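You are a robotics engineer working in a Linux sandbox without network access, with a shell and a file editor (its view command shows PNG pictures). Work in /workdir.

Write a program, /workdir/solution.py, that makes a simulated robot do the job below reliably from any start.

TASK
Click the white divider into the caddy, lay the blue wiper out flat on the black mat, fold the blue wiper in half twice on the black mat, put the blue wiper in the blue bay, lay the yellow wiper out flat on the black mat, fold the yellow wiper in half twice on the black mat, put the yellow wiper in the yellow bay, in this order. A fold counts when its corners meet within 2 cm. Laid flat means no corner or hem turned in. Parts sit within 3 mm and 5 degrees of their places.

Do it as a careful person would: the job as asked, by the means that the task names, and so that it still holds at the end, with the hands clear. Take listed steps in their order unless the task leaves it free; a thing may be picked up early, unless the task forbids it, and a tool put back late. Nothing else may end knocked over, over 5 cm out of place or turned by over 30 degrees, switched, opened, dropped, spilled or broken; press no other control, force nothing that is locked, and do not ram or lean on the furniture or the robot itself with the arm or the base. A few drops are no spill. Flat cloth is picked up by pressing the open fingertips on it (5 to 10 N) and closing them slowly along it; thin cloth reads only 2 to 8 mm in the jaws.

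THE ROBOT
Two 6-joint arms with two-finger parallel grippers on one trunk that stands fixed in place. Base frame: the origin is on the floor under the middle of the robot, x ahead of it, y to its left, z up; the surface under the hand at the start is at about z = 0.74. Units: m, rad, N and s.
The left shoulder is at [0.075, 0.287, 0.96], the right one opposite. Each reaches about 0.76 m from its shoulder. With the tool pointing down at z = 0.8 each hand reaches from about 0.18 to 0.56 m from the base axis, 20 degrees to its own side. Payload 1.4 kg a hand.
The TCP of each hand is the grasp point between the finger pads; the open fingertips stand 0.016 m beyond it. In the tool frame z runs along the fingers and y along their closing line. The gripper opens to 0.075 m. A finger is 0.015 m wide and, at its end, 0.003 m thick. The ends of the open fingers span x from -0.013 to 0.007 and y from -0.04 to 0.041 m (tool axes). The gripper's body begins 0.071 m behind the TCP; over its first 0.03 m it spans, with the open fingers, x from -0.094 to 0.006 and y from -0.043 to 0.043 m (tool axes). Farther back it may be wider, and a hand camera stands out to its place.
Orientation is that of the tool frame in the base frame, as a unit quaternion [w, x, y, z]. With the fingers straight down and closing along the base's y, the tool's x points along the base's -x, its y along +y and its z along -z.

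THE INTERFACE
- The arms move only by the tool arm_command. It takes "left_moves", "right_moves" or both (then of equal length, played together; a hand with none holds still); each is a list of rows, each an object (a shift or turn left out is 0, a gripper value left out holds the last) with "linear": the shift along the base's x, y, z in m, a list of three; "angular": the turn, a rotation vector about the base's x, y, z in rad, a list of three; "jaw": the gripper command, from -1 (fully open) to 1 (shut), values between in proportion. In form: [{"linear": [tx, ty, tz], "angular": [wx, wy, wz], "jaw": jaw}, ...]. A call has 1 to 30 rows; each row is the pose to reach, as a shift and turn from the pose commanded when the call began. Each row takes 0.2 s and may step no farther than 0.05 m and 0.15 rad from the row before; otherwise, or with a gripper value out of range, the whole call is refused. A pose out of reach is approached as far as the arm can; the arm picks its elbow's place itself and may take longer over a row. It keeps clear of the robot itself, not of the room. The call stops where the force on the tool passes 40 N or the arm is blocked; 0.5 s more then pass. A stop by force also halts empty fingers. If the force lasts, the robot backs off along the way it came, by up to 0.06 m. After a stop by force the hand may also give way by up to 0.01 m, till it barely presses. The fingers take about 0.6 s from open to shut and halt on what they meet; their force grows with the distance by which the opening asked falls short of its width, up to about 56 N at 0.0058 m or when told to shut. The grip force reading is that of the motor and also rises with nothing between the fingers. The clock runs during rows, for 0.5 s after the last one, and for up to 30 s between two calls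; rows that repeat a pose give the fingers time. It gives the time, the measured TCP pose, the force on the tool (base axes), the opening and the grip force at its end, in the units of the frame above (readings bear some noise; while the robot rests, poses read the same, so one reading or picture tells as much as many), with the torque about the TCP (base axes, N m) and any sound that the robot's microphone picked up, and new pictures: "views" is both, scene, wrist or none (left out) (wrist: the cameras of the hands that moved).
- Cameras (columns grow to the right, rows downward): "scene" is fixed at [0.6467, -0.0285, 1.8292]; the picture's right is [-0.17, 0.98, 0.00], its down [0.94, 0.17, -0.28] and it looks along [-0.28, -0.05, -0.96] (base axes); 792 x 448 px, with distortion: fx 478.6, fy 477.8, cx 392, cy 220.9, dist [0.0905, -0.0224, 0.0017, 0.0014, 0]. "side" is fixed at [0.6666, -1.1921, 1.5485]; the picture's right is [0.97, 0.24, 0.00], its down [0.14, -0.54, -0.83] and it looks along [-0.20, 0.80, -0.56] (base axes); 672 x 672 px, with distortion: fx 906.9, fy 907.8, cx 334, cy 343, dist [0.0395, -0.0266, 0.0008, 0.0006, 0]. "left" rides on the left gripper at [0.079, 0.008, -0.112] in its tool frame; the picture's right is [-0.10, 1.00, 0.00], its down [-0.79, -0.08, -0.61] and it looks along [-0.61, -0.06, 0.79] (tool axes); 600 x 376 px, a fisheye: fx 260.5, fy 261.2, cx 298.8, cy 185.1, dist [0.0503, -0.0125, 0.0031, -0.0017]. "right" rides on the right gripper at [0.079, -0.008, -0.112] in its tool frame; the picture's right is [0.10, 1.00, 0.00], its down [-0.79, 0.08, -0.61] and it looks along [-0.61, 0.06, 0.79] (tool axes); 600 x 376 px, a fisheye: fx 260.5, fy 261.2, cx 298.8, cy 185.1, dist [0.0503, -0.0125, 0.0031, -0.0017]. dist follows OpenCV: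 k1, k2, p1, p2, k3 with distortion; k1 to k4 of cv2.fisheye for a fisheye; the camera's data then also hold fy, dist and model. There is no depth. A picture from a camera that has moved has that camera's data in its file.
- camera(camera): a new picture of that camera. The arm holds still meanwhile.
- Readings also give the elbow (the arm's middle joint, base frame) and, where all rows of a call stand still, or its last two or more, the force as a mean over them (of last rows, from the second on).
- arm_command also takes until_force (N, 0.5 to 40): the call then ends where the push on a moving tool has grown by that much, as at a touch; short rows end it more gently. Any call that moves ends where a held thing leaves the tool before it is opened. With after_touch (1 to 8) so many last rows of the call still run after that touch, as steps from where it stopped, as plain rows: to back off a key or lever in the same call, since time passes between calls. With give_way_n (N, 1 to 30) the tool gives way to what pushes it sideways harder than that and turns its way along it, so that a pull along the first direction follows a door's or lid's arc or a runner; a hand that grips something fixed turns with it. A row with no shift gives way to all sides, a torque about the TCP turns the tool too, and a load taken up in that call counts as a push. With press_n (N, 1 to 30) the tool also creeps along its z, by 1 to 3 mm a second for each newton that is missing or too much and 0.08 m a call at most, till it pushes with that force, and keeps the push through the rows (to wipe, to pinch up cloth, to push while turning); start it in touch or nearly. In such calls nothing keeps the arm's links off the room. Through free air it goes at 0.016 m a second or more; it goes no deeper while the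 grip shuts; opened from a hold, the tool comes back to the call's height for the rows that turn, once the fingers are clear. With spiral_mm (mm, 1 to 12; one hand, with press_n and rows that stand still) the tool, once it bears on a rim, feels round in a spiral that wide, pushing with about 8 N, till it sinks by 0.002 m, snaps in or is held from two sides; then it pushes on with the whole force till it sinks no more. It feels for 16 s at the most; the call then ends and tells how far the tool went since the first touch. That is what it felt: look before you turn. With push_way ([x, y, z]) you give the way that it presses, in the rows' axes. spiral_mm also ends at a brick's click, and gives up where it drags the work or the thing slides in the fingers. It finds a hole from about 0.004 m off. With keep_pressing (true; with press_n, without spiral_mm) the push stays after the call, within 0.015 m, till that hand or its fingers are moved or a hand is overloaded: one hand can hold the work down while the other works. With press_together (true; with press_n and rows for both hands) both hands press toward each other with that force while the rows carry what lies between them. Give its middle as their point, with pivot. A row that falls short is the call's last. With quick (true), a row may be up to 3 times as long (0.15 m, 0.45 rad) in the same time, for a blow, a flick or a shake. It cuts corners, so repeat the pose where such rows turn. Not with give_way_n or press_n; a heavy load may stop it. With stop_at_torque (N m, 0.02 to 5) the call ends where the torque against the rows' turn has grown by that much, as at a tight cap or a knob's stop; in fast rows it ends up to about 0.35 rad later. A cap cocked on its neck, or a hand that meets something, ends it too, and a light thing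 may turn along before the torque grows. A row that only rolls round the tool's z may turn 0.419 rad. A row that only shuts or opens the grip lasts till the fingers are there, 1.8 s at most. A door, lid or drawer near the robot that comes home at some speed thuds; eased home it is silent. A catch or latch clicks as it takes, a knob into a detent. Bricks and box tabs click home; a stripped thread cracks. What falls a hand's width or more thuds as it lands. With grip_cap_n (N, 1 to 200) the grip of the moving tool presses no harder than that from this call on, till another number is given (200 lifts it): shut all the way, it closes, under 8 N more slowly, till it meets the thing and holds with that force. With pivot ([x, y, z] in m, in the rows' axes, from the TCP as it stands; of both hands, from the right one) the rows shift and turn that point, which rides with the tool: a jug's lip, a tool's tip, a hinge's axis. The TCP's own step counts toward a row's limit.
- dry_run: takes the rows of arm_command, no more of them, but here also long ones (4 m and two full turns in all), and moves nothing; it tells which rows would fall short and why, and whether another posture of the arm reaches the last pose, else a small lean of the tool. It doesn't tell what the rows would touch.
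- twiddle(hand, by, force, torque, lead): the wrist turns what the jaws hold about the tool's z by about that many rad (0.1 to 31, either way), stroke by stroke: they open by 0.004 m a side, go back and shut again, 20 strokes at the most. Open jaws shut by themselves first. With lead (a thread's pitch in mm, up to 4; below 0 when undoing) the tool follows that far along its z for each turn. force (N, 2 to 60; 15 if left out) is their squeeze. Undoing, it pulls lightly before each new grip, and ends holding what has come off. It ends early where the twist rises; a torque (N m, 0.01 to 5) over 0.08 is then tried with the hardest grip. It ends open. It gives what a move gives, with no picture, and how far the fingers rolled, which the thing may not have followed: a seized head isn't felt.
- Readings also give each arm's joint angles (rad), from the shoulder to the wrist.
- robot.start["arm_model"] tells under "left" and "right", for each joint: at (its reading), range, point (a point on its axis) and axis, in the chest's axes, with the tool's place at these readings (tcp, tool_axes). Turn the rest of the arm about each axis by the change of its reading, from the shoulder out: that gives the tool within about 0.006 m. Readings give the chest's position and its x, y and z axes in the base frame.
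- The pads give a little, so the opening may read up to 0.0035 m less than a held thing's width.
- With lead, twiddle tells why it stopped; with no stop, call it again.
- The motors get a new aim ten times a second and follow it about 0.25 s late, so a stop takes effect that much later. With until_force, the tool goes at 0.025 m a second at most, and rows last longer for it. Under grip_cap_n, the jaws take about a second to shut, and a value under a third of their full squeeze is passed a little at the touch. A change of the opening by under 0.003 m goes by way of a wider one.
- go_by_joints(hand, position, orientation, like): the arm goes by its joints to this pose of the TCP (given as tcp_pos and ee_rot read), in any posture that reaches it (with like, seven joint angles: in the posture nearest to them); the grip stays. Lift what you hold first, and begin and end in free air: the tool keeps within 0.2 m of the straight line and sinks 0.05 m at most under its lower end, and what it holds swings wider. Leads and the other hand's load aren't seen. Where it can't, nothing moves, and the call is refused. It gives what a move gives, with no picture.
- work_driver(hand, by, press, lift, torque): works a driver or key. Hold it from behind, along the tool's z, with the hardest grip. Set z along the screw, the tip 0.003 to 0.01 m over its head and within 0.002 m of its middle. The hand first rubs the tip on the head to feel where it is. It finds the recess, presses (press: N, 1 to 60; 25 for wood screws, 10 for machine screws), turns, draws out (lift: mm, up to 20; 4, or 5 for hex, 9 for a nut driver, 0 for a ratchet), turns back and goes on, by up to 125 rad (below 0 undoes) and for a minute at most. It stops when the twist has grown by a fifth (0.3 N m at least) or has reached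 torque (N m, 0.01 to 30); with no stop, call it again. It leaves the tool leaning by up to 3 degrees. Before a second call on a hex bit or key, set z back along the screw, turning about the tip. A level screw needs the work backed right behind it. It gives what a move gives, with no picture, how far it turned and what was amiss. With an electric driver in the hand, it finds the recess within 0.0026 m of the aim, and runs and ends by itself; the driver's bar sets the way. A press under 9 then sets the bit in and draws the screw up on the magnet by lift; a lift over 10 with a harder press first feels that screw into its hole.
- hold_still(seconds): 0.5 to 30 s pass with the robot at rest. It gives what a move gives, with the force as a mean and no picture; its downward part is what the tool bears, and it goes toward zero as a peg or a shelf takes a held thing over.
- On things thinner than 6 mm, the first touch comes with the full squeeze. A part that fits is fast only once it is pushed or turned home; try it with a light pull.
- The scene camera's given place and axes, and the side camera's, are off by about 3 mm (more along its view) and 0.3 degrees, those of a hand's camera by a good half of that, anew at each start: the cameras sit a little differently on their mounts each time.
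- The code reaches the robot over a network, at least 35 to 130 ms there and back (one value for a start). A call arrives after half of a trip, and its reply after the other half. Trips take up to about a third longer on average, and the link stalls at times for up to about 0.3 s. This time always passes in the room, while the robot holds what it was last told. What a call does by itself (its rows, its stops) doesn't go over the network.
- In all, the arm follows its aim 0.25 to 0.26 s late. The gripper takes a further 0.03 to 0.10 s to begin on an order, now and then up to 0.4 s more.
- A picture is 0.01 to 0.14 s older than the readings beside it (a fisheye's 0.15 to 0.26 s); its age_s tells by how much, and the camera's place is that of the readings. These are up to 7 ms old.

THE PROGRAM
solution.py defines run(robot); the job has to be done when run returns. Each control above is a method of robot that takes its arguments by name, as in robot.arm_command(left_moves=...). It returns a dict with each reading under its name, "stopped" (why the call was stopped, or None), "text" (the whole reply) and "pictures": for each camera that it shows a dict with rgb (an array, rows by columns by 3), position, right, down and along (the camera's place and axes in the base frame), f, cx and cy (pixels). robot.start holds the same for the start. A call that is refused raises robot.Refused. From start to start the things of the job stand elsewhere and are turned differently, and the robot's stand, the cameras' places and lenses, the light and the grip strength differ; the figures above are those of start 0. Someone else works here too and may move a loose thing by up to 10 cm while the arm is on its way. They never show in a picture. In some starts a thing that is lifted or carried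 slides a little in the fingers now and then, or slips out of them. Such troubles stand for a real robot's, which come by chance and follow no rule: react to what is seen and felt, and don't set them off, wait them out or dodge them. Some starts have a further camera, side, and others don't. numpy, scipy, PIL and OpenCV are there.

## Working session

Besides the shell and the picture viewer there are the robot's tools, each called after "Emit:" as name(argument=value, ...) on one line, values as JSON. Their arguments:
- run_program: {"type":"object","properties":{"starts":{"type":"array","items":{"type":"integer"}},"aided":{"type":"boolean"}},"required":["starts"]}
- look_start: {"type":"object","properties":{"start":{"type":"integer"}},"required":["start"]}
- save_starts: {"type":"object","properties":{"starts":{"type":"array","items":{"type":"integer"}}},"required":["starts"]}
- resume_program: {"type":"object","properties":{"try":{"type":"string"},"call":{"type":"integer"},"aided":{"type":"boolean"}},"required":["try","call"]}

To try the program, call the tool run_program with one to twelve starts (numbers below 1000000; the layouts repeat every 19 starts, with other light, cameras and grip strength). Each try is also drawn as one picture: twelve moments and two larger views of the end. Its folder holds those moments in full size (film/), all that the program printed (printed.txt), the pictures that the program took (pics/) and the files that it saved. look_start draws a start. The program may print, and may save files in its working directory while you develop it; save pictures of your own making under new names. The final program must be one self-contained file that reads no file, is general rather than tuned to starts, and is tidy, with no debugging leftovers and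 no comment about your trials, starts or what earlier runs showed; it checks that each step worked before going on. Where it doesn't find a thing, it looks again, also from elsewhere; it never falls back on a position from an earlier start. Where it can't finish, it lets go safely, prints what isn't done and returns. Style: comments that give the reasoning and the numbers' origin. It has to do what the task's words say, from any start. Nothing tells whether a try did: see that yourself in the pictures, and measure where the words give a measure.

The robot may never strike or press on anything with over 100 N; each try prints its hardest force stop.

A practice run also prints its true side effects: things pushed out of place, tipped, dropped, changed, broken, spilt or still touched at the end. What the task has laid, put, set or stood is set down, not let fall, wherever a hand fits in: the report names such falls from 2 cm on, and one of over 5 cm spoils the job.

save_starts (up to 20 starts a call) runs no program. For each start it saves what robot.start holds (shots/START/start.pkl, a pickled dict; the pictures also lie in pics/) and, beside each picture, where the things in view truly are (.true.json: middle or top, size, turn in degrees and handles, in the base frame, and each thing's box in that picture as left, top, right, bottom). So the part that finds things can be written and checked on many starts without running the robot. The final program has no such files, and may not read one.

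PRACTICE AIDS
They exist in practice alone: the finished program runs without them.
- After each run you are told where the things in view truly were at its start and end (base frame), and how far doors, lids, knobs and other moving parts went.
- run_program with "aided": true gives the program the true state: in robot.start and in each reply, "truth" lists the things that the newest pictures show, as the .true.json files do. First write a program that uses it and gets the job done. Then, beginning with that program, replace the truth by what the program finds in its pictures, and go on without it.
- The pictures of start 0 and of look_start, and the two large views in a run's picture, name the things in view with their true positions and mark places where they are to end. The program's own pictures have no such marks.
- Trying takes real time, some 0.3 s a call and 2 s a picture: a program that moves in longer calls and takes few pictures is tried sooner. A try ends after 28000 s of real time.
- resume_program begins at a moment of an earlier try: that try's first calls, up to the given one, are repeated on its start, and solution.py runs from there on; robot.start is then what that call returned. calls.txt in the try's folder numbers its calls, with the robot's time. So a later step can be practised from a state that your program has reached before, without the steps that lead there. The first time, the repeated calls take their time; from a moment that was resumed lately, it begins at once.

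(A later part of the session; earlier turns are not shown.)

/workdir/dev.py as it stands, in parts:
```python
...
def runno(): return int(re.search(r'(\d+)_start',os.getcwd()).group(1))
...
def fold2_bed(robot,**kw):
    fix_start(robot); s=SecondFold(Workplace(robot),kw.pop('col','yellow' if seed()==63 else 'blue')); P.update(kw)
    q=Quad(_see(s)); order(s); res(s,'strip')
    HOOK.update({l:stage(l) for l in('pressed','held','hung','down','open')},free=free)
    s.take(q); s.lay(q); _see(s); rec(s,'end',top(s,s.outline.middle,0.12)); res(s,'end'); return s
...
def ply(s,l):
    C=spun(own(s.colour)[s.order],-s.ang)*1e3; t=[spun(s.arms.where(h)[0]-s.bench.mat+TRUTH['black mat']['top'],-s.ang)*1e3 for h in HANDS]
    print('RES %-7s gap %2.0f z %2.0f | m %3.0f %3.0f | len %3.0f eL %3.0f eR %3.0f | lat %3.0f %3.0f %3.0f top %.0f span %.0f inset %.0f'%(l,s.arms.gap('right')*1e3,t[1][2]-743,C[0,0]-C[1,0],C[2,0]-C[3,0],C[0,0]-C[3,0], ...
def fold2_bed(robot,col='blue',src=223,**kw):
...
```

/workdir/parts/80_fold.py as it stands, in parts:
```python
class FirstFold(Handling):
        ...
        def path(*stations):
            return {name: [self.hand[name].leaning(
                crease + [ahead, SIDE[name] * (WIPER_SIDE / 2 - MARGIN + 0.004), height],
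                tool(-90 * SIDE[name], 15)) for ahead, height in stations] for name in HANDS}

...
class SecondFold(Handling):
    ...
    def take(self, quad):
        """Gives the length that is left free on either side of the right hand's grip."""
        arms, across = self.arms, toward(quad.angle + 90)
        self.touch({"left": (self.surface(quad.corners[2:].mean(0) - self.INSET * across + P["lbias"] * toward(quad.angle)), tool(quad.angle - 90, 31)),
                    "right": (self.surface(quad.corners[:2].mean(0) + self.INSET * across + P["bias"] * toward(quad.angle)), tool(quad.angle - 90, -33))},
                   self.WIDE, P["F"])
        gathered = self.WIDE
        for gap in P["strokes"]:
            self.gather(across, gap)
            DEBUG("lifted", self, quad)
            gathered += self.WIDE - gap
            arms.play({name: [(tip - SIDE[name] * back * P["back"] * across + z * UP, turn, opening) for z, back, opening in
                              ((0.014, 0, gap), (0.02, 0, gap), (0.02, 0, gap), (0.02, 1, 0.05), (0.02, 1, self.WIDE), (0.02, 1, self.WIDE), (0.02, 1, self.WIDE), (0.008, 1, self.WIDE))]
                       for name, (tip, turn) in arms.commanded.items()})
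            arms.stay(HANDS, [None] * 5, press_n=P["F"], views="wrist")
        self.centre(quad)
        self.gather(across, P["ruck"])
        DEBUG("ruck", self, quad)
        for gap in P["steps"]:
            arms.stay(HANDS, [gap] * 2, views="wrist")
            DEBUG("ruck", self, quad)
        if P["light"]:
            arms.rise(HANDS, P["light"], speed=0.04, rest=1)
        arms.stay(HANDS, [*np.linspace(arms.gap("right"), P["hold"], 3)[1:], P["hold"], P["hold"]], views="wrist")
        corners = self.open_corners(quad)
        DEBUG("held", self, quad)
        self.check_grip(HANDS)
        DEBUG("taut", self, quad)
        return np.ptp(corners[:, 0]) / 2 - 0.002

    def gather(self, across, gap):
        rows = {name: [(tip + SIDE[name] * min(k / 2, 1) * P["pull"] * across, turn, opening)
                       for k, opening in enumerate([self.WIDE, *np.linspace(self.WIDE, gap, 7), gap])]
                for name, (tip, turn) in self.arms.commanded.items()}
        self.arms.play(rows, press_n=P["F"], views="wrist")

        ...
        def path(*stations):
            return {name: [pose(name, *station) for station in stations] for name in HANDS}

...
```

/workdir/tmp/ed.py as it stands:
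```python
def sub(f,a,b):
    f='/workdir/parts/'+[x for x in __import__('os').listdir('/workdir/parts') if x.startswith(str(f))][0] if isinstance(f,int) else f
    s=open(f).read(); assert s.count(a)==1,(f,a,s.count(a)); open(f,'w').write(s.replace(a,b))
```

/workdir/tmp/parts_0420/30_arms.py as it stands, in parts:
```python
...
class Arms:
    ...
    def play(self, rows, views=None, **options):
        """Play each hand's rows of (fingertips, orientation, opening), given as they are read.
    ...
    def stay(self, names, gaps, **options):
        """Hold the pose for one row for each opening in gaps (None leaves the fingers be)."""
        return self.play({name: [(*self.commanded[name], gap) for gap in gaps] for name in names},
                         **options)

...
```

```bash
cd /workdir; cat parts/70_handling.py parts/75_flat.py
```

```text
# ----------------------------------------------------------------------------------------------
# Handling cloth with the fingertips.
# ----------------------------------------------------------------------------------------------

PINCH = 0.04  # the least opening that gathers a ridge tall enough to hold
MARGIN = 0.016  # nearer to a hem, a closing finger slides off it
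HOVER = 0.07  # from here a hand's camera sees both the cloth and enough landmarks
BITE = 0.028  # of a hem, this much makes a loop that holds, yet springs flat when let go
RELEASE = 0.028  # let go this high, a held hem has room to uncurl; the rest lies already
BETWEEN_HANDS = np.array([0.435, -0.03, MAT_Z])  # here they can face each other clear of the trunk


class Scoop:
    """A grip on an edge: one finger pins the cloth, the other sweeps the edge up against it."""

    def __init__(self, pin, out, yaw, tilt, bite=BITE):
        self.pin, self.out, self.yaw, self.tilt = pin, out, yaw, tilt
        self.gap = bite + 0.012
        self.shut = pin, tool(yaw, tilt)

    def pose(self, misses):
        """Rolled by 2 degrees, the sweeping finger stands a ply lower than the other. A miss
        mostly means that the other stood on several plies, seldom that it did not pin."""
        return (self.pin + toward(self.out) * self.gap / 2,
                lean(self.shut[1], self.out, (2, 8, 5, 0.5)[misses % 4]))


class Handling:
    """The moves from which a wiper's steps are made."""

    PLIES = 1

    def __init__(self, work, colour):
        self.work, self.arms, self.bench, self.colour = work, work.arms, work.bench, colour
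        self.hand = work.arms.hand
        self.outline = self.other = self.doubted = None
        self.missed = []  # where scoops have come up empty

    def see(self):
        for cam in self.work.viewpoints("left"):
            self.outline = Outline.find(cam, self.bench, self.colour)
            self.other = Outline.find(cam, self.bench, "yellow") if self.colour == "blue" else None
            if self.outline:
                return self.outline
        raise Trouble("it is nowhere to be seen")

    def on_mat(self, wish, length, width):
        """The place nearest to wish for a piece this size: on the mat, clear of the other wiper."""
        places = TopView.grid(wish - 0.25, wish + 0.25, MAT_Z, 0.005).reshape(-1, 3)
        corners = places[:, None] + rectangle(np.zeros(3), length, width, 0)
        lack = np.maximum(0.02 - depth_inside(self.bench.mat_outline, corners).min(1), 0)
        if self.other:
            clear = np.abs(self.other.points[::4, :2] - places[:, None, :2]) - (length / 2, width / 2)
            lack += 0.5 * np.maximum(0.04 - clear.max(-1).min(-1), 0)
        return places[np.argmin(norm(places - wish, axis=1) + 6 * lack)]

    def lies_on_mat(self, quad):
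        return depth_inside(self.bench.mat_outline, quad.corners).min() > 0.002

    def surface(self, point):
        return at(point, self.bench.ground(point) + PLY * (self.PLIES - 0.5))

    def still_there(self, cam, point):
        """Whether a hand's camera shows the cloth round a point as the outline has it."""
        view = TopView(cam, point - 0.04, point + 0.04, self.outline.view.z, 0.001)
        expected = sample(self.outline.mask.astype(np.float32), self.outline.view.cell(view.points))
        _, found = hue(view, self.colour)  # in the hand's shadow it falls to a third
        missing, extra = (morph(wrong & view.seen, cv2.MORPH_OPEN, 3).sum() / (view.seen.sum() + 1)
                          for wrong in ((found < 0.2) & (expected > 0.5),
                                        (found > 0.6) & (expected < 0.5)))
        print("TEST still", round(missing, 2), round(extra, 2))
        # Seen aslant, a heap also covers ground behind it. If the next overview shows the wiper
        # where it was, the alarm is not believed again.
        unmoved = self.doubted is not None and norm(self.doubted - self.outline.middle) < 0.004
        if unmoved or (missing < 0.1 and extra < 0.2):
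            return True
        self.doubted = self.outline.middle
        return False

    def touch(self, poses, gap, force, marks=None):
        """Set the open fingertips on the cloth and press.

        Where marks gives a hand a corner and its heading, the hand keeps its distance from that
        corner as its own camera shows it, which is three times as sharp as the scene camera.
        """
        arms, poses = self.arms, dict(poses)
        over = {name: self.hand[name].leaning(tip + HOVER * UP, turn)
                for name, (tip, turn) in poses.items()}
        need(arms.travel(over, gap=gap, views="wrist"), "a hand could not get there")
        for name, (tip, turn) in poses.items():
            cam = arms.look(name)
            need(self.outline is None or self.still_there(cam, tip), "it has been moved")
            if marks and name in marks:
                offs = [at(corner_in(cam, self.colour, corner, out) - corner, 0)
                        for corner, out in listed(marks[name])]
                DEBUG("mark", self, cam, name, listed(marks[name]), offs)
                poses[name] = tip + np.clip(offs, -0.012, 0.012).mean(0), turn
        down = {name: [self.hand[name].leaning(tip + height * UP, turn) for height in (0.02, 0.008)]
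                for name, (tip, turn) in poses.items()}
        need(arms.move(down, speed=0.06), "a hand was blocked")
        arms.stay(poses, [None] * 6, press_n=force)

    def pinch(self, poses, marks=None):
        self.touch(poses, PINCH, 7, marks)
        DEBUG("pinching", self, poses)
        self.arms.stay(poses, [PINCH * 2 / 3, PINCH / 3, 0, 0], press_n=7)
        self.tighten(poses)
        DEBUG("pinched", self, poses)
        self.check_grip(poses)

    def scoop(self, grips, hold=0.0, force=8, marks=None):
        arms, rows = self.arms, {}
        self.touch({name: grip.pose(sum(norm(pin - grip.pin) < 0.04 for pin in self.missed)) for name, grip in grips.items()},
                   {name: grip.gap for name, grip in grips.items()}, force, marks)
        DEBUG("pressed", self, grips)
        for name, grip in grips.items():
            tip, turn = arms.commanded[name]
            rows[name] = [(tip - toward(grip.out) * 0.45 * (grip.gap - gap), turn, gap)
                          for gap in (*np.linspace(grip.gap, hold, 6)[1:], hold)]
        arms.play(rows, press_n=force)
        if not hold:
            self.tighten(grips)
        DEBUG("scooped", self, grips)
        self.missed += [grip.pin for name, grip in grips.items() if not self.holds(name)]
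        self.check_grip(grips)

    def tighten(self, names):
        """Fingers that rub on the mat are slow: give them time to reach their full squeeze."""
        if min(map(self.arms.squeeze, names)) < 25:
            self.arms.stay(names, [0, 0])

    def holds(self, name):
        """Shut on a ridge of cloth the jaws read 2 mm, and under 0.5 mm on nothing."""
        return self.arms.gap(name) > 0.0005

    def check_grip(self, names):
        need(all(map(self.holds, names)), "it is not in the fingers")

    def carry(self, ways, **options):
        need(self.arms.move(ways, **options), "a hand could not go on")
        self.check_grip(ways)

    def let_go(self, names, gap=0.05):
        self.arms.stay(names, [gap / 2, gap, gap])
        self.arms.rise(names, 0.05)

    def put_down(self):
        """Lower whatever a hand still holds to the bench, and free the hands."""
        arms = self.arms
        poses = {name: arms.where(name) for name in HANDS}
        busy = [name for name in HANDS if norm(poses[name][0] - PARKED[name][0]) > 0.05]
        holding = [name for name in busy if arms.gap(name) < 0.02
                   and poses[name][0][2] > TABLE_Z + 0.03]
        if holding:
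            shift = self.bench.mat[0] - 0.07 - np.mean([poses[name][0][0] for name in holding])
            arms.move({name: self.hand[name].leaning(at(poses[name][0] + [shift, 0, 0], MAT_Z + 0.015),
                                                     tool(tool_angles(poses[name][1])[0], 15))
                       for name in holding}, speed=0.1)
        if busy:
            arms.stay(busy, [0.02, 0.05, 0.05])
            arms.rise(busy, HOVER)

    def trail(self, name, drop):
        """Lift what one hand holds till it hangs free, and lay it out toward that hand's side."""
        hand, middle = self.hand[name], self.on_mat(BETWEEN_HANDS, WIPER_SIDE, WIPER_SIDE)

        def path(*stations):
            places = [middle + [0, aside * SIDE[name], height] for aside, height in stations]
            return {name: [hand.pose(place, hand.bearing(place), 10) for place in places]}

        self.arms.rise([name], 0.06)
        self.carry(path((-0.03, 0.2), (-0.1, drop + 0.02)), rest=5)
        DEBUG("shaken", self)
        self.carry(path((-0.08, drop - 0.08), (0.13, 0.04), (0.16, RELEASE)), speed=0.1)
        self.let_go([name])

    def slide(self, ways, gap=0.005, marks=None):
        """Press lightly and push the cloth along: it clings to the pads more than to the mat."""
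        self.touch({name: way[0] for name, way in ways.items()}, gap, 5 if marks else 3, marks)
        sunk = {name: (self.arms.where(name)[0] - way[0][0]) * UP for name, way in ways.items()}
        self.arms.move({name: [(tip + sunk[name], turn) for tip, turn in way[1:]]
                        for name, way in ways.items()}, speed=0.05, press_n=3, rest=1)
        self.arms.rise(ways, HOVER)

    def along(self, name, path):
        """Poses for sliding along a path, with the hand as it points from its shoulder."""
        yaw = self.hand[name].bearing(np.mean(path, 0))
        return [self.hand[name].pose(self.surface(place), yaw, 10) for place in path]

    def turn(self, middle, goal, spots, angle):
        """Slide the whole wiper round by angle and its middle to goal, with a hand on each spot.

        Spread fingers pass the turn on best. But side by side the wrists need 15 cm, so on
        spots closer than that they lean apart, and then only shut fingers both touch.
        """
        angle, ways = angle + np.clip(angle, -3, 3), {}  # the cloth stays 3 degrees behind
        close = norm(spots[0] - spots[1]) < 0.15
        for name, spot in zip(HANDS, spots):
            hand, shares = self.hand[name], np.linspace(0, 1, 7)
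            path = [self.surface(mix(middle, goal, share) + spun(spot - middle, share * angle))
                    for share in shares]
            yaw, roll = (0, 12 * SIDE[name]) if close else (hand.bearing(np.mean(path, 0)), 0)
            ways[name] = [hand.leaning(place, tool(yaw + (share - 0.5) * angle, 10, roll))
                          for place, share in zip(path, shares)]
        self.slide(ways, 0.005 if close else 0.03)


class LayFlat(Handling):
    """Hang the wiper from the two ends of a hem, draw it out over the mat, and smooth it."""

    HEMS = ([2, 1], [3, 0])  # the far and the near one, by the left and right hand's corners
    DIAGONALS = ([2, 0], [3, 1])

    def __init__(self, work, colour):
        super().__init__(work, colour)
        self.place = None
        self.best_share = 0
        self.tried = []  # outward headings of the hems that have been hung to no avail
        self.curled, self.unrolled = None, False  # the corners that are to be ironed next
        self.passes = self.squarings = 0

    def run(self):
        for _ in range(P["rounds"]):
            quad = Quad(self.see())
            self.place = self.on_mat(BETWEEN_HANDS, WIPER_SIDE + 0.03, WIPER_SIDE + 0.01)
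            print("TEST quad", round(self.outline.share, 3), (quad.sides * 1e3).round(), (quad.bluntness * 1e3).round(), round(quad.waviness * 1e3), round(quad.angle), round(quad.shear * 1e3))
            try:
                # A stroke would iron a large dog-ear in for good; hanging, it falls open.
                if (self.outline.share < 0.85 or quad.waviness > 0.025
                        or quad.bluntness.max() > 0.05):
                    self.spread()
                elif self.smooth(quad):
                    return
            except Trouble as trouble:
                print(f"Laying the {self.colour} wiper flat: {trouble}; trying again.")
                self.put_down()
        raise Trouble("it does not lie flat")

    def spread(self):
        """Hang it from the likeliest hem, or first tow that hem to where both hands reach it."""
        self.curled, self.unrolled, self.squarings = None, False, 0
        if self.outline.share > self.best_share + 0.08:
            self.best_share, self.tried = self.outline.share, []
        options = []
        for doubt, first, second in self.outline.hems()[:6]:
            held, out = self.hem_grips(first, second), heading(second.tip - first.tip) - 90
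            effort = 6 if not held else sum(grip.tilt + 80 - abs(yaw)
                                            for grip, yaw, _ in held.values()) / 70
            repeats = sum(abs(wrap(out - before)) < 45 for before in self.tried)
            options.append((doubt + effort + 7 * repeats, first, second, held, out))
        for _, first, second, held, out in sorted(options, key=lambda option: option[0]):
            if held:
                turned = self.hang(held) - out
            elif norm(self.outline.middle - self.place) < 0.1 and abs(wrap(out, 180)) > 30:
                turned = self.swivel(-wrap(out, 180))
            else:
                turned = self.tow(first, second)
            if turned is not None:
                self.tried = [before + turned for before in self.tried + [out] * bool(held)]
                break
        else:
            self.fetch()
        self.missed.clear()

    def fetch(self):
        """With no corner to be had, lift it by any fold and trail it across the mat."""
        outline = self.outline
        name = min(HANDS, key=lambda name: norm(self.hand[name].base - outline.middle))
        hand, inner = self.hand[name], outline.view.points[outline.depth > 0.5 * min(outline.depth.max(), 0.05)]
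        spot = self.surface(inner[norm(inner - mix(self.place, hand.base, 0.3), axis=1).argmin()])
        print("TEST fetch", name, spot)
        self.pinch({name: hand.pose(spot, hand.bearing(spot), 10)})
        self.trail(name, 0.3)

    def smooth(self, quad):
        """Whether the opened wiper lies flat and square. If not, it gets the stroke it needs.

        A corner that has been gripped tends to roll under. Stroked outward it would roll on, so
        the cloth is first drawn away from it, which unrolls it, and only then is it pressed flat.
        """
        blunt = quad.bluntness.max() > min(quad.bluntness.min() + 0.012, 0.025) + 0.003 * self.passes
        slack = max(WIPER_SIDE - quad.sides.min(), quad.waviness - 0.003) > 0.009 + 0.002 * self.passes
        if self.passes and self.unrolled and not slack:
            self.curled, self.unrolled = None, False
        if not self.curled and (blunt or slack or not self.lies_on_mat(quad)):
            self.passes += 1
            worst = np.argmax(quad.bluntness if blunt else norm(quad.corners - self.place, axis=1))
            self.curled = self.HEMS[worst in (0, 3)]
        if self.passes > 4:
            self.spread()
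        elif self.curled:
            drawn = self.HEMS[1 - self.HEMS.index(self.curled)]
            away = unit(quad.middle - quad.corners[self.curled].mean(0))
            if self.unrolled:
                square = rectangle(quad.middle, WIPER_SIDE, WIPER_SIDE, quad.angle)
                shift = (quad.corners - square)[drawn].mean(0) - 0.006 * away
                self.stroke(quad, self.curled, square + shift)
                self.curled = None
            else:
                short = 0.035 - (self.place - quad.middle) @ away
                self.stroke(quad, drawn, rectangle(self.place + max(short, 0.01) * away,
                                                   WIPER_SIDE + 0.005, WIPER_SIDE + 0.005, 0))
            self.unrolled = not self.unrolled
        elif abs(quad.shear - P["shear"]) > 0.004 and self.squarings < 2:
            # The weave shears easily and stays so: stretch the shorter diagonal.
            self.squarings += 1
            stretch = 1 + (abs(quad.shear - P["shear"]) + P["spring"]) / 2 / WIPER_SIDE
            self.stroke(quad, self.DIAGONALS[int(quad.shear > P["shear"])], mix(quad.middle, quad.corners, stretch))
        else:
            return True
        return False

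    def stroke(self, quad, pair, goals):
        """Slide two corners to their goals, pressing so near the tips that these are ironed."""
        paths, marks = {}, {}
        for name, i in zip(HANDS, pair):
            spot, shift = quad.corners[i] - 0.024 * toward(quad.outs[i]), at(goals[i] - quad.corners[i], 0)
            # Rubbing on the mat, the soft arm stays behind by up to a centimetre.
            paths[name] = self.along(name, [spot, spot + shift + unit(shift) * min(0.003 + norm(shift), 0.01)])
            marks[name] = quad.corners[i], quad.outs[i]
        print("TEST smooth", pair, ((goals - quad.corners)[pair, :2] * 1e3).round().tolist())
        self.slide(paths, marks=marks)

    def corner_grips(self, name, corner, tilts=(10, 20, 30)):
        """The scoops with which a hand can take a corner: over either edge, or over its tip."""
        if sum(norm(pin - corner.tip) < 0.055 for pin in self.missed) >= 3:
            return
        for skew, bite, aside in ((-45, BITE, -P["off"]), (0, P["tipbite"], 0), (45, BITE, P["off"])):
            out = corner.inward + 180 + skew
            pin = self.surface(corner.tip - toward(out) * bite + toward(out + 90) * aside)
            if self.bench.ground(pin + toward(out) * (bite + 0.02)) < self.bench.ground(pin):
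                continue  # the sweeping finger would catch on the mat's edge
            for yaw, least in itertools.product((wrap(out + 90), wrap(out - 90)), tilts):
                tilt = self.hand[name].least_tilt(pin + toward(out) * 0.033, yaw, least)
                if tilt is not None:
                    yield Scoop(pin, out, yaw, tilt, bite)

    def hem_grips(self, first, second):
        """For each hand (scoop, yaw once spread, distance from its corner along the hem), or None."""
        ends = sorted([(first, first.inward - 45), (second, second.inward + 45)],
                      key=lambda end: -end[0].tip[1])
        if ends[0][0].tip[1] - ends[1][0].tip[1] < 0.1:
            return None
        options = [[(grip, wrap(grip.yaw - hem - 90 * SIDE[name]),
                     (grip.pin - corner.tip) @ toward(hem))
                    for grip in self.corner_grips(name, corner)
                    if -1 < wrap(grip.yaw - hem) * SIDE[name] < 91]
                   for name, (corner, hem) in zip(HANDS, ends)]
        pairs = [pair for pair in itertools.product(*options)
                 if hands_apart(grip.shut for grip, _, _ in pair)]
        # Hands that face each other hold the cloth in its own plane, so it hangs without pleats.
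        best = min(pairs, key=lambda pair: sum(grip.tilt - abs(yaw) for grip, yaw, _ in pair),
                   default=None)
        return best and dict(zip(HANDS, best))

    def hang(self, held):
        grips = {name: grip for name, (grip, _, _) in held.items()}
        left, right = (grips[name].pin for name in HANDS)
        way = toward(0 if np.cross(left - right, self.outline.middle - right)[2] > 0 else 180)
        drop = WIPER_SIDE - 0.02  # what hangs below the fingertips
        end = self.place + way * (drop - WIPER_SIDE / 2 + 0.015)

        def path(*stations):
            return {name: [self.hand[name].leaning(
                end + toward(90 * SIDE[name]) * (WIPER_SIDE / 2 - used) - way * back + UP * height,
                tool(yaw, 10)) for back, height in stations] for name, (_, yaw, used) in held.items()}

        print("TEST hang", [(round(yaw), round(grip.tilt)) for grip, yaw, _ in held.values()])
        self.scoop(grips)
        self.carry({name: self.hand[name].leaning(grip.pin + 0.05 * UP, grip.shut[1])
                    for name, grip in grips.items()}, speed=0.1)
        above = (end - self.outline.middle) @ way
        self.carry(path((above, 0.15), (above, drop + 0.03), (drop + 0.04, drop + 0.012)), speed=0.1,
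                   rest=4)
        DEBUG("hung", self)
        self.carry(path((drop - 0.02, drop - 0.016), (0.03, 0.04), (0, RELEASE)), speed=0.08)
        self.let_go(HANDS)
        self.curled, self.passes = self.HEMS[int(way[0] < 0)], 0
        return heading(way)

    def swivel(self, angle):
        """Turn it where it lies, pressing at the two ends of a line through its middle."""
        outline = self.outline
        inner = outline.view.points[outline.depth > 0.6 * min(outline.depth.max(), 0.04)]
        spots = [inner[norm(inner - outline.middle - side * 0.1 * toward(90 - angle / 2),
                            axis=1).argmin()] for side in (1, -1)]
        print("TEST swivel", round(angle))
        self.turn(outline.middle, self.place, spots, angle)
        return angle

    def tow(self, first, second):
        """Tow it by one corner, so that the hem trails across the mat between the hands.

        Gives the angle by which that has turned it, or None if neither corner is within reach.
        """
        options, middle = [], self.outline.middle
        goals = TopView.grid(self.place - 0.15, self.place + 0.151, MAT_Z, 0.03).reshape(-1, 3)
        for (corner, other), name in itertools.product(((first, second), (second, first)), HANDS):
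            # The middle follows like a trailer, whose angle to the course dies away on a tractrix.
            pull, length = heading(corner.tip - middle), norm(corner.tip - middle) + 0.03
            askew = wrap(heading((goals - corner.tip).T) - pull)
            turns = askew - 2 * np.degrees(np.arctan(np.tan(np.radians(askew / 2)) * np.exp(
                -norm(goals - corner.tip, axis=1) / length)))
            ends = goals - [length * toward(pull + turn) for turn in turns]
            costs = (np.abs(wrap(heading(corner.tip - other.tip) + turns - 90, 180))
                     + 500 * norm(ends - self.place, axis=1) + 2 * np.maximum(np.abs(askew) - 60, 0))
            for grip in self.corner_grips(name, corner, (10,)):
                for i in np.argsort(costs)[:25]:
                    tilt = self.hand[name].least_tilt(goals[i], grip.yaw + turns[i])
                    if tilt is not None:
                        skew = abs(wrap(grip.out - corner.inward - 180))
                        options.append((costs[i] + grip.tilt + (tilt + P["skew"] * skew) / 2, name, grip,
                                        goals[i], turns[i]))
                        break
        if not options:
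            return None
        _, name, grip, goal, turn = min(options, key=lambda option: option[0])
        print("TEST tow", name, round(grip.yaw), round(grip.tilt), goal[:2], round(turn))
        self.scoop({name: grip})
        self.carry({name: [self.hand[name].pose(mix(grip.pin, goal, share ** 2) + 0.02 * UP,
                                                grip.yaw + share * turn)
                           for share in np.linspace(0, 1, 4)]}, speed=0.1)
        self.let_go([name])
        return turn
```

```bash
cd /workdir/tmp && python3 - <<'E'
from ed import sub
sub(80,'self.gather(across, gap)\n','self.gather(across, gap, P["F"])\n')
sub(80,'self.gather(across, P["ruck"])','self.gather(across, P["ruck"], P["F2"])')
sub(80,'arms.stay(HANDS, [gap] * 2, views="wrist")','arms.stay(HANDS, [gap] * 2, views="wrist", press_n=P["F2"])')
sub(80,'def gather(self, across, gap):','def gather(self, across, gap, force):')
sub(80,'self.arms.play(rows, press_n=P["F"], views="wrist")','self.arms.stay(HANDS, [None] * 3, press_n=force)\n        self.arms.play(rows, press_n=force, views="wrist")')
sub(80,'P = dict(F=4,','P = dict(F=4, F2=4,')
E
cd /workdir; cat > solution.py <<'E'
import sys; sys.path.insert(0,'/workdir')
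from dev import *
@guard
def run(robot):
    V={245:dict(strokes=(0.044,0.044),F2=12),246:dict(strokes=(0.04,),F2=5)}[runno()]
    fold2_bed(robot,ruck=0.03,steps=(0.022,0.015,0.009),light=0,pull=0.003,back=0.003,bias=0.002,**V)
E
```

```text
(no output)
```

Emit:
resume_program(try="242_start150", call=71, aided=true)

```text
start 150: the program ran to its end; ended at 293 s after 35 calls; force stops 0; side effects: none; picture: runs/245_start150/film.png
truly, at the start (base frame, m): white divider middle [0.452, -0.275, 0.771], turned -2.0 degrees; blue wiper middle [0.337, 0.274, 0.761], its own corners [[0.282, 0.363, 0.744], [0.301, 0.276, 0.741], [0.338, 0.164, 0.741], [0.394, 0.344, 0.741]], 28% lying open; black mat top [0.47, -0.04, 0.743], turned -90.0 degrees; blue bay top [0.356, -0.41, 0.744], turned -90.0 degrees; yellow wiper middle [0.576, 0.238, 0.759], its own corners [[0.556, 0.306, 0.741], [0.645, 0.237, 0.741], [0.648, 0.158, 0.747], [0.471, 0.238, 0.743]], 32% lying open; yellow bay top [0.544, -0.41, 0.744], turned -90.0 degrees; wiper caddy middle [0.45, -0.41, 0.758], turned -90.0 degrees
truly, at the end (base frame, m): white divider middle [0.45, -0.41, 0.775], turned -90.0 degrees; blue wiper middle [0.409, -0.035, 0.748], its own corners [[0.504, -0.074, 0.746], [0.483, -0.083, 0.744], [0.476, -0.093, 0.746], [0.489, -0.079, 0.76]], 28% lying open; black mat top [0.47, -0.04, 0.743], turned -90.0 degrees; blue bay top [0.356, -0.41, 0.744], turned -90.0 degrees; yellow wiper middle [0.576, 0.238, 0.759], its own corners [[0.556, 0.306, 0.741], [0.645, 0.237, 0.741], [0.648, 0.158, 0.747], [0.471, 0.238, 0.743]], 32% lying open; yellow bay top [0.544, -0.41, 0.744], turned -90.0 degrees; wiper caddy middle [0.45, -0.41, 0.758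], turned -90.0 degrees
```

Emit:
resume_program(try="242_start150", call=71, aided=true)

```text
start 150: the program ran to its end; ended at 289 s after 33 calls; force stops 0; side effects: none; picture: runs/246_start150/film.png
truly, at the start (base frame, m): white divider middle [0.452, -0.275, 0.771], turned -2.0 degrees; blue wiper middle [0.337, 0.274, 0.761], its own corners [[0.282, 0.363, 0.744], [0.301, 0.276, 0.741], [0.338, 0.164, 0.741], [0.394, 0.344, 0.741]], 28% lying open; black mat top [0.47, -0.04, 0.743], turned -90.0 degrees; blue bay top [0.356, -0.41, 0.744], turned -90.0 degrees; yellow wiper middle [0.576, 0.238, 0.759], its own corners [[0.556, 0.306, 0.741], [0.645, 0.237, 0.741], [0.648, 0.158, 0.747], [0.471, 0.238, 0.743]], 32% lying open; yellow bay top [0.544, -0.41, 0.744], turned -90.0 degrees; wiper caddy middle [0.45, -0.41, 0.758], turned -90.0 degrees
truly, at the end (base frame, m): white divider middle [0.45, -0.41, 0.775], turned -90.0 degrees; blue wiper middle [0.409, -0.038, 0.748], its own corners [[0.504, -0.073, 0.749], [0.483, -0.09, 0.744], [0.481, -0.092, 0.744], [0.491, -0.082, 0.761]], 27% lying open; black mat top [0.47, -0.04, 0.743], turned -90.0 degrees; blue bay top [0.356, -0.41, 0.744], turned -90.0 degrees; yellow wiper middle [0.576, 0.238, 0.759], its own corners [[0.556, 0.306, 0.741], [0.645, 0.237, 0.741], [0.648, 0.158, 0.747], [0.471, 0.238, 0.743]], 32% lying open; yellow bay top [0.544, -0.41, 0.744], turned -90.0 degrees; wiper caddy middle [0.45, -0.41, 0.758], turned -90.0 degrees
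```

```bash
cd /workdir; ./res 245; ./res 246
```

```text
245_start150
RES strip   gap 30 z 184 | m   3  -3 | len 281 eL -320 eR -918 | lat   1  -0  -0 top 14 span 1095 inset -350
RES lifted  gap 44 z  5 | m   3  -4 | len 252 eL   1 eR   2 | lat   2   4   3 top 26 span 103 inset 19
RES lifted  gap 44 z  4 | m   4  -4 | len 223 eL   2 eR   0 | lat   1   6   5 top 37 span 104 inset 18
RES tips    gap 74 z  5 | m   3  -3 | len 224 eL   4 eR   1 | lat   1   7   6 top 36 span 110 inset 15
RES ruck    gap 30 z  3 | m   4  -5 | len 176 eL   8 eR   1 | lat   1  11  10 top 49 span 98 inset 20
RES ruck    gap 22 z  3 | m   8  -4 | len 174 eL   8 eR  -0 | lat   2  10   9 top 50 span 97 inset 19
RES ruck    gap 16 z  3 | m  13  -2 | len 175 eL   6 eR  -4 | lat  -1   7   8 top 52 span 95 inset 19
RES ruck    gap  9 z  9 | m  13  -2 | len 176 eL   4 eR  -7 | lat  -2   5   6 top 55 span 88 inset 22
RES tips    gap  4 z  7 | m  16  -2 | len 175 eL   9 eR  -4 | lat  -1   7   8 top 54 span 88 inset 22
RES taut    gap  4 z  7 | m  16  -2 | len 175 eL   9 eR  -4 | lat  -1   7   8 top 54 span 88 inset 22
RES hung    [[12.0, -24.0, -23.0], [-6.0, -10.0, -5.0], [19.0, 14.0, 12.0]] z 22
RES down    [[-16.0, -32.0, -23.0], [0.0, -11.0, -3.0], [15.0, -1.0, -2.0]] z 3
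RES end [-16. -32. -23.] [ -1. -11.  -3.] = 34 top 24 [159. 141. 141. 139.]
05:00:29
246_start150
RES strip   gap 30 z 184 | m   3  -3 | len 281 eL -320 eR -918 | lat   1  -0  -0 top 14 span 1095 inset -350
RES lifted  gap 43 z  4 | m   3  -4 | len 249 eL  -0 eR   2 | lat   1   1   0 top 27 span 100 inset 18
RES tips    gap 74 z  5 | m   3  -3 | len 249 eL  -3 eR  -3 | lat   1   2   1 top 29 span 107 inset 14
RES tips    gap 74 z  5 | m   3  -3 | len 249 eL  -3 eR   3 | lat   1   2   1 top 29 span 106 inset 15
RES ruck    gap 30 z  4 | m   3  -4 | len 206 eL  -5 eR   2 | lat   1   2   1 top 37 span 102 inset 16
RES ruck    gap 21 z  4 | m   9  -1 | len 205 eL  -5 eR   0 | lat  -1   2   1 top 38 span 101 inset 16
RES ruck    gap 15 z  4 | m  11  -1 | len 204 eL  -4 eR   1 | lat  -2   0   1 top 39 span 100 inset 15
RES ruck    gap 10 z  8 | m  10  -1 | len 207 eL  -4 eR  -1 | lat  -2   2   2 top 43 span 95 inset 18
RES tips    gap  4 z  6 | m  12   0 | len 207 eL  -4 eR  -3 | lat  -1  -0  -0 top 43 span 96 inset 16
RES taut    gap  4 z  6 | m  12   0 | len 207 eL  -4 eR  -3 | lat  -1  -0  -0 top 43 span 96 inset 16
RES hung    [[11.0, -33.0, -30.0], [-13.0, -11.0, -6.0], [18.0, 9.0, 10.0]] z 20
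RES down    [[-15.0, -26.0, -25.0], [-5.0, -12.0, -11.0], [12.0, -5.0, -4.0]] z 6
RES end [-15. -27. -25.] [ -5. -12. -11.] = 30 top 23 [162. 143. 139. 139.]
05:00:29
```

```bash
cd /workdir; python3 an.py runs 246 . 230
```

```text
05:00:34
```

View /workdir/tmp/a.png

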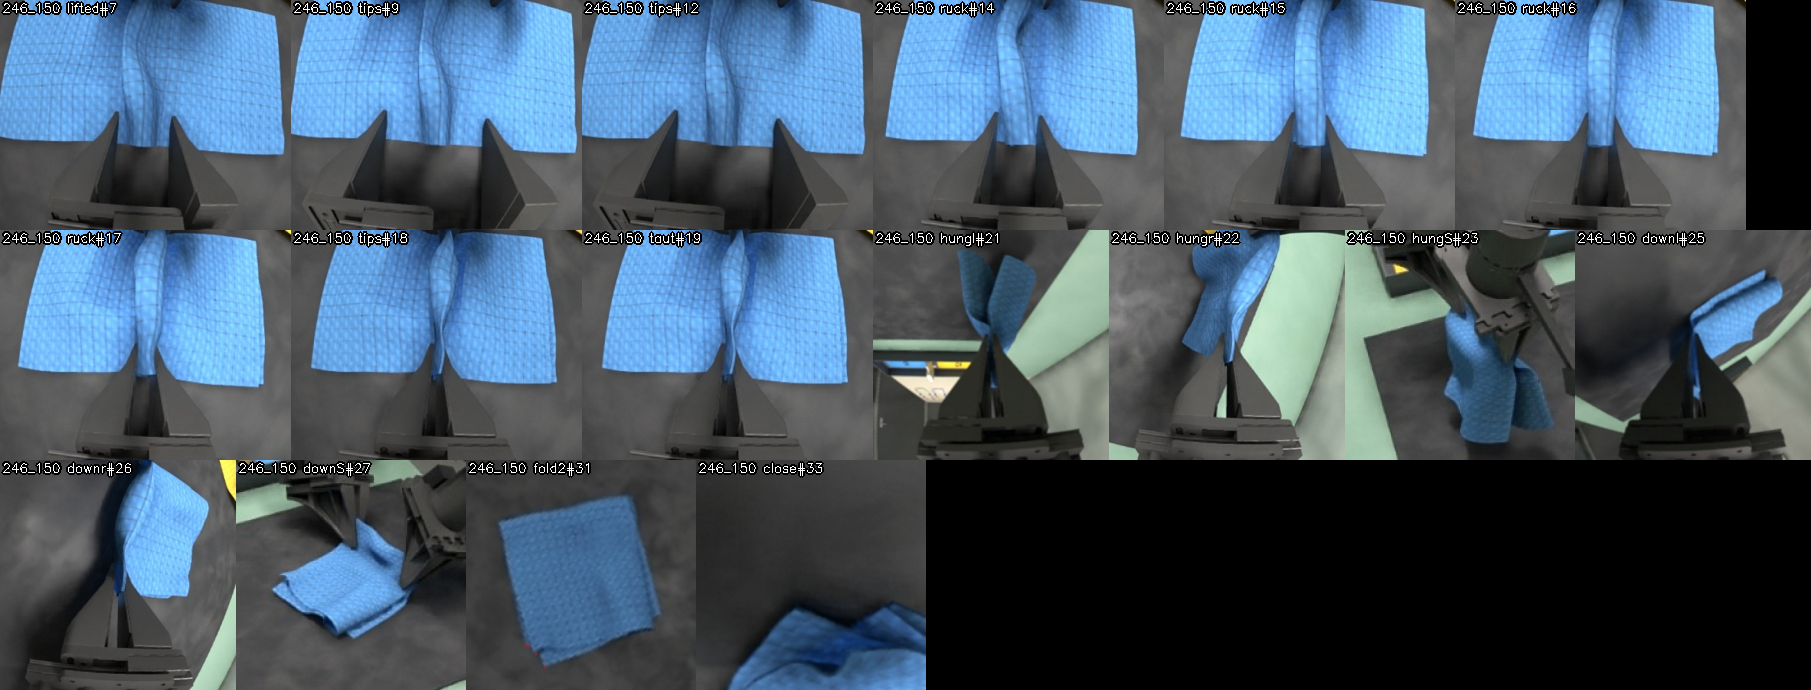

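```bash
cd /workdir; sed -i 's/self\.WIDE/P["wide"]/g; s/P = dict(F=4,/P = dict(wide=0.074, F=4,/' parts/80_fold.py; cat > solution.py <<'E'
import sys; sys.path.insert(0,'/workdir')
from dev import *
@guard
def run(robot):
    V={247:dict(wide=0.057,strokes=()),248:dict(wide=0.057,strokes=(0.029,))}[runno()]
    fold2_bed(robot,F2=5,ruck=0.03,steps=(0.02,0.012),light=0,pull=0.003,back=0.003,bias=0.001,**V)
E
```

```text
(no output)
```

Emit:
resume_program(try="242_start150", call=71, aided=true)

```text
start 150: the program ran to its end; ended at 289 s after 26 calls; force stops 0; side effects: none; picture: runs/247_start150/film.png
truly, at the start (base frame, m): white divider middle [0.452, -0.275, 0.771], turned -2.0 degrees; blue wiper middle [0.337, 0.274, 0.761], its own corners [[0.282, 0.363, 0.744], [0.301, 0.276, 0.741], [0.338, 0.164, 0.741], [0.394, 0.344, 0.741]], 28% lying open; black mat top [0.47, -0.04, 0.743], turned -90.0 degrees; blue bay top [0.356, -0.41, 0.744], turned -90.0 degrees; yellow wiper middle [0.576, 0.238, 0.759], its own corners [[0.556, 0.306, 0.741], [0.645, 0.237, 0.741], [0.648, 0.158, 0.747], [0.471, 0.238, 0.743]], 32% lying open; yellow bay top [0.544, -0.41, 0.744], turned -90.0 degrees; wiper caddy middle [0.45, -0.41, 0.758], turned -90.0 degrees
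truly, at the end (base frame, m): white divider middle [0.45, -0.41, 0.775], turned -90.0 degrees; blue wiper middle [0.406, -0.037, 0.748], its own corners [[0.497, -0.077, 0.749], [0.478, -0.064, 0.744], [0.481, -0.085, 0.744], [0.483, -0.086, 0.758]], 26% lying open; black mat top [0.47, -0.04, 0.743], turned -90.0 degrees; blue bay top [0.356, -0.41, 0.744], turned -90.0 degrees; yellow wiper middle [0.576, 0.238, 0.759], its own corners [[0.556, 0.306, 0.741], [0.645, 0.237, 0.741], [0.648, 0.158, 0.747], [0.471, 0.238, 0.743]], 32% lying open; yellow bay top [0.544, -0.41, 0.744], turned -90.0 degrees; wiper caddy middle [0.45, -0.41, 0.758], turned -90.0 degrees
```

Emit:
resume_program(try="242_start150", call=71, aided=true)

```text
start 150: the program ran to its end; ended at 296 s after 32 calls; force stops 0; side effects: none; picture: runs/248_start150/film.png
truly, at the start (base frame, m): white divider middle [0.452, -0.275, 0.771], turned -2.0 degrees; blue wiper middle [0.337, 0.274, 0.761], its own corners [[0.282, 0.363, 0.744], [0.301, 0.276, 0.741], [0.338, 0.164, 0.741], [0.394, 0.344, 0.741]], 28% lying open; black mat top [0.47, -0.04, 0.743], turned -90.0 degrees; blue bay top [0.356, -0.41, 0.744], turned -90.0 degrees; yellow wiper middle [0.576, 0.238, 0.759], its own corners [[0.556, 0.306, 0.741], [0.645, 0.237, 0.741], [0.648, 0.158, 0.747], [0.471, 0.238, 0.743]], 32% lying open; yellow bay top [0.544, -0.41, 0.744], turned -90.0 degrees; wiper caddy middle [0.45, -0.41, 0.758], turned -90.0 degrees
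truly, at the end (base frame, m): white divider middle [0.45, -0.41, 0.775], turned -90.0 degrees; blue wiper middle [0.403, -0.039, 0.753], its own corners [[0.496, -0.077, 0.749], [0.477, -0.061, 0.744], [0.476, -0.063, 0.744], [0.484, -0.083, 0.755]], 26% lying open; black mat top [0.47, -0.04, 0.743], turned -90.0 degrees; blue bay top [0.356, -0.41, 0.744], turned -90.0 degrees; yellow wiper middle [0.576, 0.238, 0.759], its own corners [[0.556, 0.306, 0.741], [0.645, 0.237, 0.741], [0.648, 0.158, 0.747], [0.471, 0.238, 0.743]], 32% lying open; yellow bay top [0.544, -0.41, 0.744], turned -90.0 degrees; wiper caddy middle [0.45, -0.41, 0.758], turned -90.0 degrees
```

```bash
cd /workdir; ./res 247; ./res 248; python3 an.py runs 247 . 200 + runs 248 . 200
```

```text
247_start150
RES strip   gap 30 z 184 | m   3  -3 | len 281 eL -320 eR -918 | lat   1  -0  -0 top 14 span 1095 inset -350
RES tips    gap 57 z  6 | m   3  -3 | len 281 eL  -4 eR  -1 | lat  -0  -0  -0 top 14 span 107 inset 16
RES ruck    gap 29 z  4 | m   3  -4 | len 256 eL   0 eR   0 | lat   1   5   4 top 24 span 103 inset 17
RES ruck    gap 20 z  4 | m   4  -3 | len 248 eL   1 eR   0 | lat   1   5   4 top 25 span 103 inset 17
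RES ruck    gap 12 z  8 | m  10  -3 | len 250 eL   9 eR   3 | lat  -0   9   8 top 28 span 99 inset 15
RES tips    gap  4 z  6 | m  13  -2 | len 250 eL  10 eR   6 | lat  -1  12  11 top 28 span 99 inset 12
RES taut    gap  4 z  6 | m  13  -2 | len 250 eL  10 eR   6 | lat  -1  12  11 top 28 span 99 inset 12
RES hung    [[13.0, -24.0, -23.0], [-10.0, 5.0, 11.0], [22.0, 4.0, 3.0]] z 24
RES down    [[-17.0, -18.0, -15.0], [-4.0, -3.0, 18.0], [9.0, -6.0, -6.0]] z 7
RES end [-16. -18. -15.] [-5. -3. 18.] = 27 top 28 [158. 147. 131. 142.]
05:07:23
248_start150
RES strip   gap 30 z 184 | m   3  -3 | len 281 eL -320 eR -918 | lat   1  -0  -0 top 14 span 1095 inset -350
RES lifted  gap 29 z  4 | m   4  -3 | len 256 eL   0 eR  -0 | lat   1   4   3 top 24 span 102 inset 18
RES tips    gap 57 z  5 | m   4  -4 | len 255 eL  -1 eR  -4 | lat   1   2   1 top 26 span 106 inset 15
RES tips    gap 57 z  5 | m   3  -4 | len 255 eL  -2 eR  -0 | lat   1   2   1 top 25 span 107 inset 14
RES ruck    gap 30 z  4 | m   4  -4 | len 230 eL  -2 eR  -1 | lat   1   1   1 top 31 span 105 inset 14
RES ruck    gap 20 z  5 | m   4  -4 | len 221 eL  -1 eR  -1 | lat   1   3   3 top 31 span 103 inset 14
RES ruck    gap 12 z  4 | m   9  -3 | len 223 eL   4 eR   5 | lat   0   6   5 top 31 span 102 inset 10
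RES tips    gap  6 z  5 | m  16  -2 | len 223 eL   9 eR  10 | lat   0   8   6 top 33 span 99 inset 10
RES taut    gap  6 z  5 | m  16  -2 | len 223 eL   9 eR  10 | lat   0   8   6 top 33 span 99 inset 10
RES hung    [[12.0, -29.0, -43.0], [-3.0, 23.0, 11.0], [20.0, 11.0, 9.0]] z 16
RES down    [[-15.0, -12.0, -10.0], [-2.0, 20.0, 20.0], [6.0, -9.0, -10.0]] z 11
RES end [-13. -15. -14.] [-3. 19. 21.] = 26 top 24 [150. 137. 141. 141.]
05:07:23
05:07:23Traceback (most recent call last):
  File "/workdir/an.py", line 115, in <module>
    os.system('date +%T'); [globals()[f](*sys.argv[2:]) for f in sys.argv[1].split('+')]
                            ~~~~~~~~~~~~^^^^^^^^^^^^^^^
TypeError: runs() takes from 1 to 3 positional arguments but 8 were given
```

View /workdir/tmp/a.png

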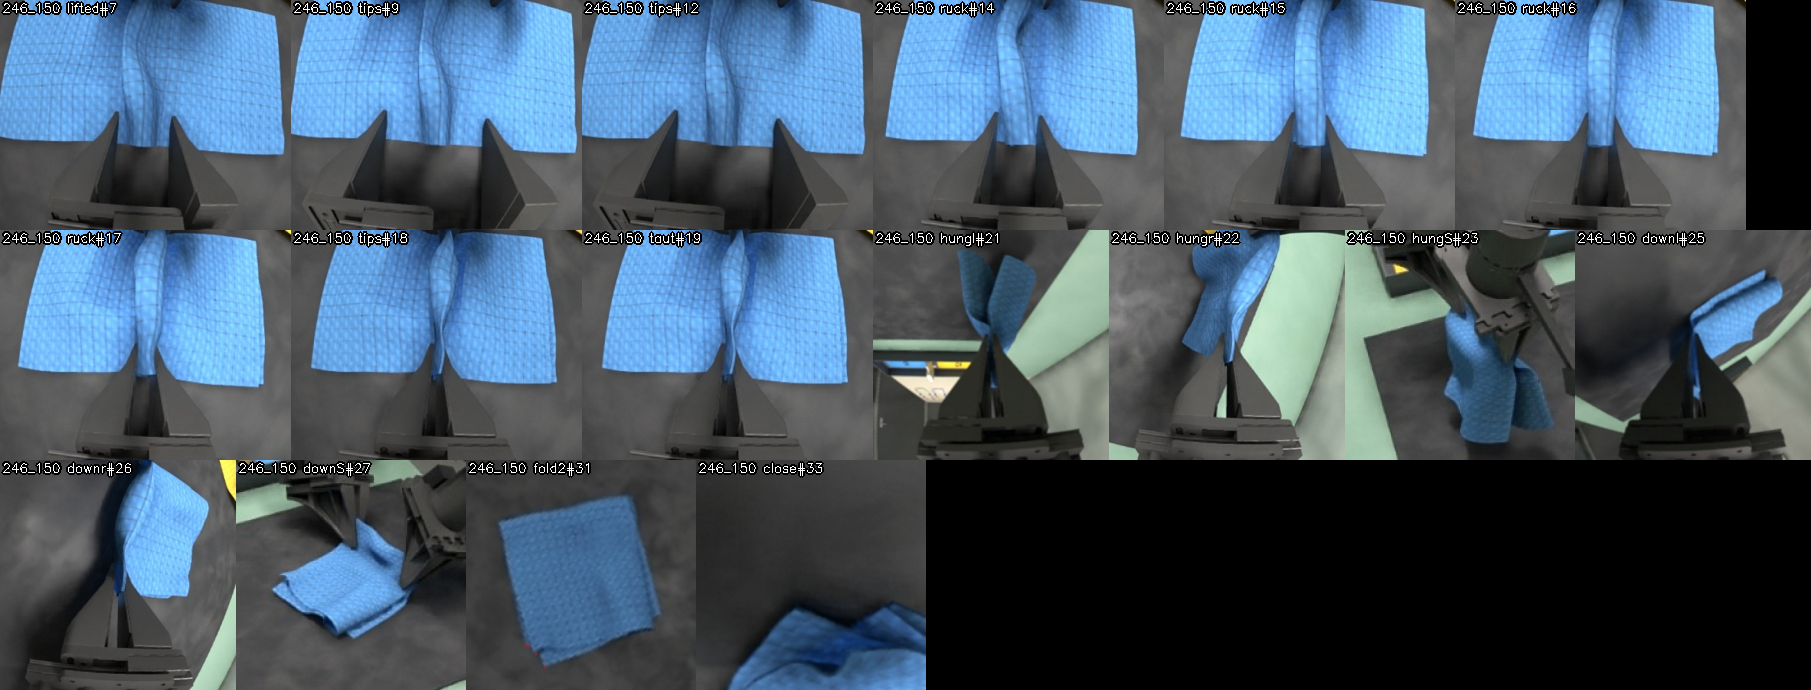

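```bash
cd /workdir/tmp && python3 - <<'E'
from ed import sub
sub(80,'''        arms.stay(HANDS, [*np.linspace(arms.gap("right"), P["hold"], 3)[1:], P["hold"], P["hold"]], views="wrist")
''','''        arms.play({name: [(*arms.commanded[name], mix(arms.gap(name), hold, share)) for share in (0.5, 1, 1, 1)]
                   for name, hold in zip(HANDS, (P["lhold"], P["hold"]))}, views="wrist")
''')
sub(80,'P = dict(','P = dict(lhold=0.0, ')
E
cd /workdir; sed -i "s/print('RES %-7s gap %2.0f z %2.0f | m/print('RES g%2.0f'%s.arms.squeeze('right'),'%-7s gap %2.0f z %2.0f | m/" dev.py; cat > solution.py <<'E'
import sys; sys.path.insert(0,'/workdir')
from dev import *
@guard
def run(robot):
    V={249:dict(hold=0.018,lhold=0.018),250:dict(hold=0.015,lhold=0)}[runno()]
    fold2_bed(robot,wide=0.057,F2=5,ruck=0.02,steps=(),light=0.006,pull=0.003,back=0.003,bias=0.001,**V)
E
```

```text
(no output)
```

Emit:
resume_program(try="242_start150", call=71, aided=true)

```text
start 150: the program ran to its end; ended at 276 s after 25 calls; force stops 0; side effects: none; picture: runs/249_start150/film.png
truly, at the start (base frame, m): white divider middle [0.452, -0.275, 0.771], turned -2.0 degrees; blue wiper middle [0.337, 0.274, 0.761], its own corners [[0.282, 0.363, 0.744], [0.301, 0.276, 0.741], [0.338, 0.164, 0.741], [0.394, 0.344, 0.741]], 28% lying open; black mat top [0.47, -0.04, 0.743], turned -90.0 degrees; blue bay top [0.356, -0.41, 0.744], turned -90.0 degrees; yellow wiper middle [0.576, 0.238, 0.759], its own corners [[0.556, 0.306, 0.741], [0.645, 0.237, 0.741], [0.648, 0.158, 0.747], [0.471, 0.238, 0.743]], 32% lying open; yellow bay top [0.544, -0.41, 0.744], turned -90.0 degrees; wiper caddy middle [0.45, -0.41, 0.758], turned -90.0 degrees
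truly, at the end (base frame, m): white divider middle [0.45, -0.41, 0.775], turned -90.0 degrees; blue wiper middle [0.437, -0.028, 0.747], its own corners [[0.581, -0.055, 0.746], [0.331, -0.124, 0.751], [0.328, -0.124, 0.754], [0.574, -0.06, 0.753]], 46% lying open; black mat top [0.47, -0.04, 0.743], turned -90.0 degrees; blue bay top [0.356, -0.41, 0.744], turned -90.0 degrees; yellow wiper middle [0.576, 0.238, 0.759], its own corners [[0.556, 0.306, 0.741], [0.645, 0.237, 0.741], [0.648, 0.158, 0.747], [0.471, 0.238, 0.743]], 32% lying open; yellow bay top [0.544, -0.41, 0.744], turned -90.0 degrees; wiper caddy middle [0.45, -0.41, 0.758], turned -90.0 degrees
```

Emit:
resume_program(try="242_start150", call=71, aided=true)

```text
start 150: the program ran to its end; ended at 280 s after 24 calls; force stops 0; side effects: none; picture: runs/250_start150/film.png
truly, at the start (base frame, m): white divider middle [0.452, -0.275, 0.771], turned -2.0 degrees; blue wiper middle [0.337, 0.274, 0.761], its own corners [[0.282, 0.363, 0.744], [0.301, 0.276, 0.741], [0.338, 0.164, 0.741], [0.394, 0.344, 0.741]], 28% lying open; black mat top [0.47, -0.04, 0.743], turned -90.0 degrees; blue bay top [0.356, -0.41, 0.744], turned -90.0 degrees; yellow wiper middle [0.576, 0.238, 0.759], its own corners [[0.556, 0.306, 0.741], [0.645, 0.237, 0.741], [0.648, 0.158, 0.747], [0.471, 0.238, 0.743]], 32% lying open; yellow bay top [0.544, -0.41, 0.744], turned -90.0 degrees; wiper caddy middle [0.45, -0.41, 0.758], turned -90.0 degrees
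truly, at the end (base frame, m): white divider middle [0.45, -0.41, 0.775], turned -90.0 degrees; blue wiper middle [0.413, 0.014, 0.753], its own corners [[0.507, 0.041, 0.757], [0.491, 0.032, 0.744], [0.49, 0.028, 0.744], [0.506, 0.029, 0.755]], 26% lying open; black mat top [0.47, -0.04, 0.743], turned -90.0 degrees; blue bay top [0.356, -0.41, 0.744], turned -90.0 degrees; yellow wiper middle [0.576, 0.238, 0.759], its own corners [[0.556, 0.306, 0.741], [0.645, 0.237, 0.741], [0.648, 0.158, 0.747], [0.471, 0.238, 0.743]], 32% lying open; yellow bay top [0.544, -0.41, 0.744], turned -90.0 degrees; wiper caddy middle [0.45, -0.41, 0.758], turned -90.0 degrees
```

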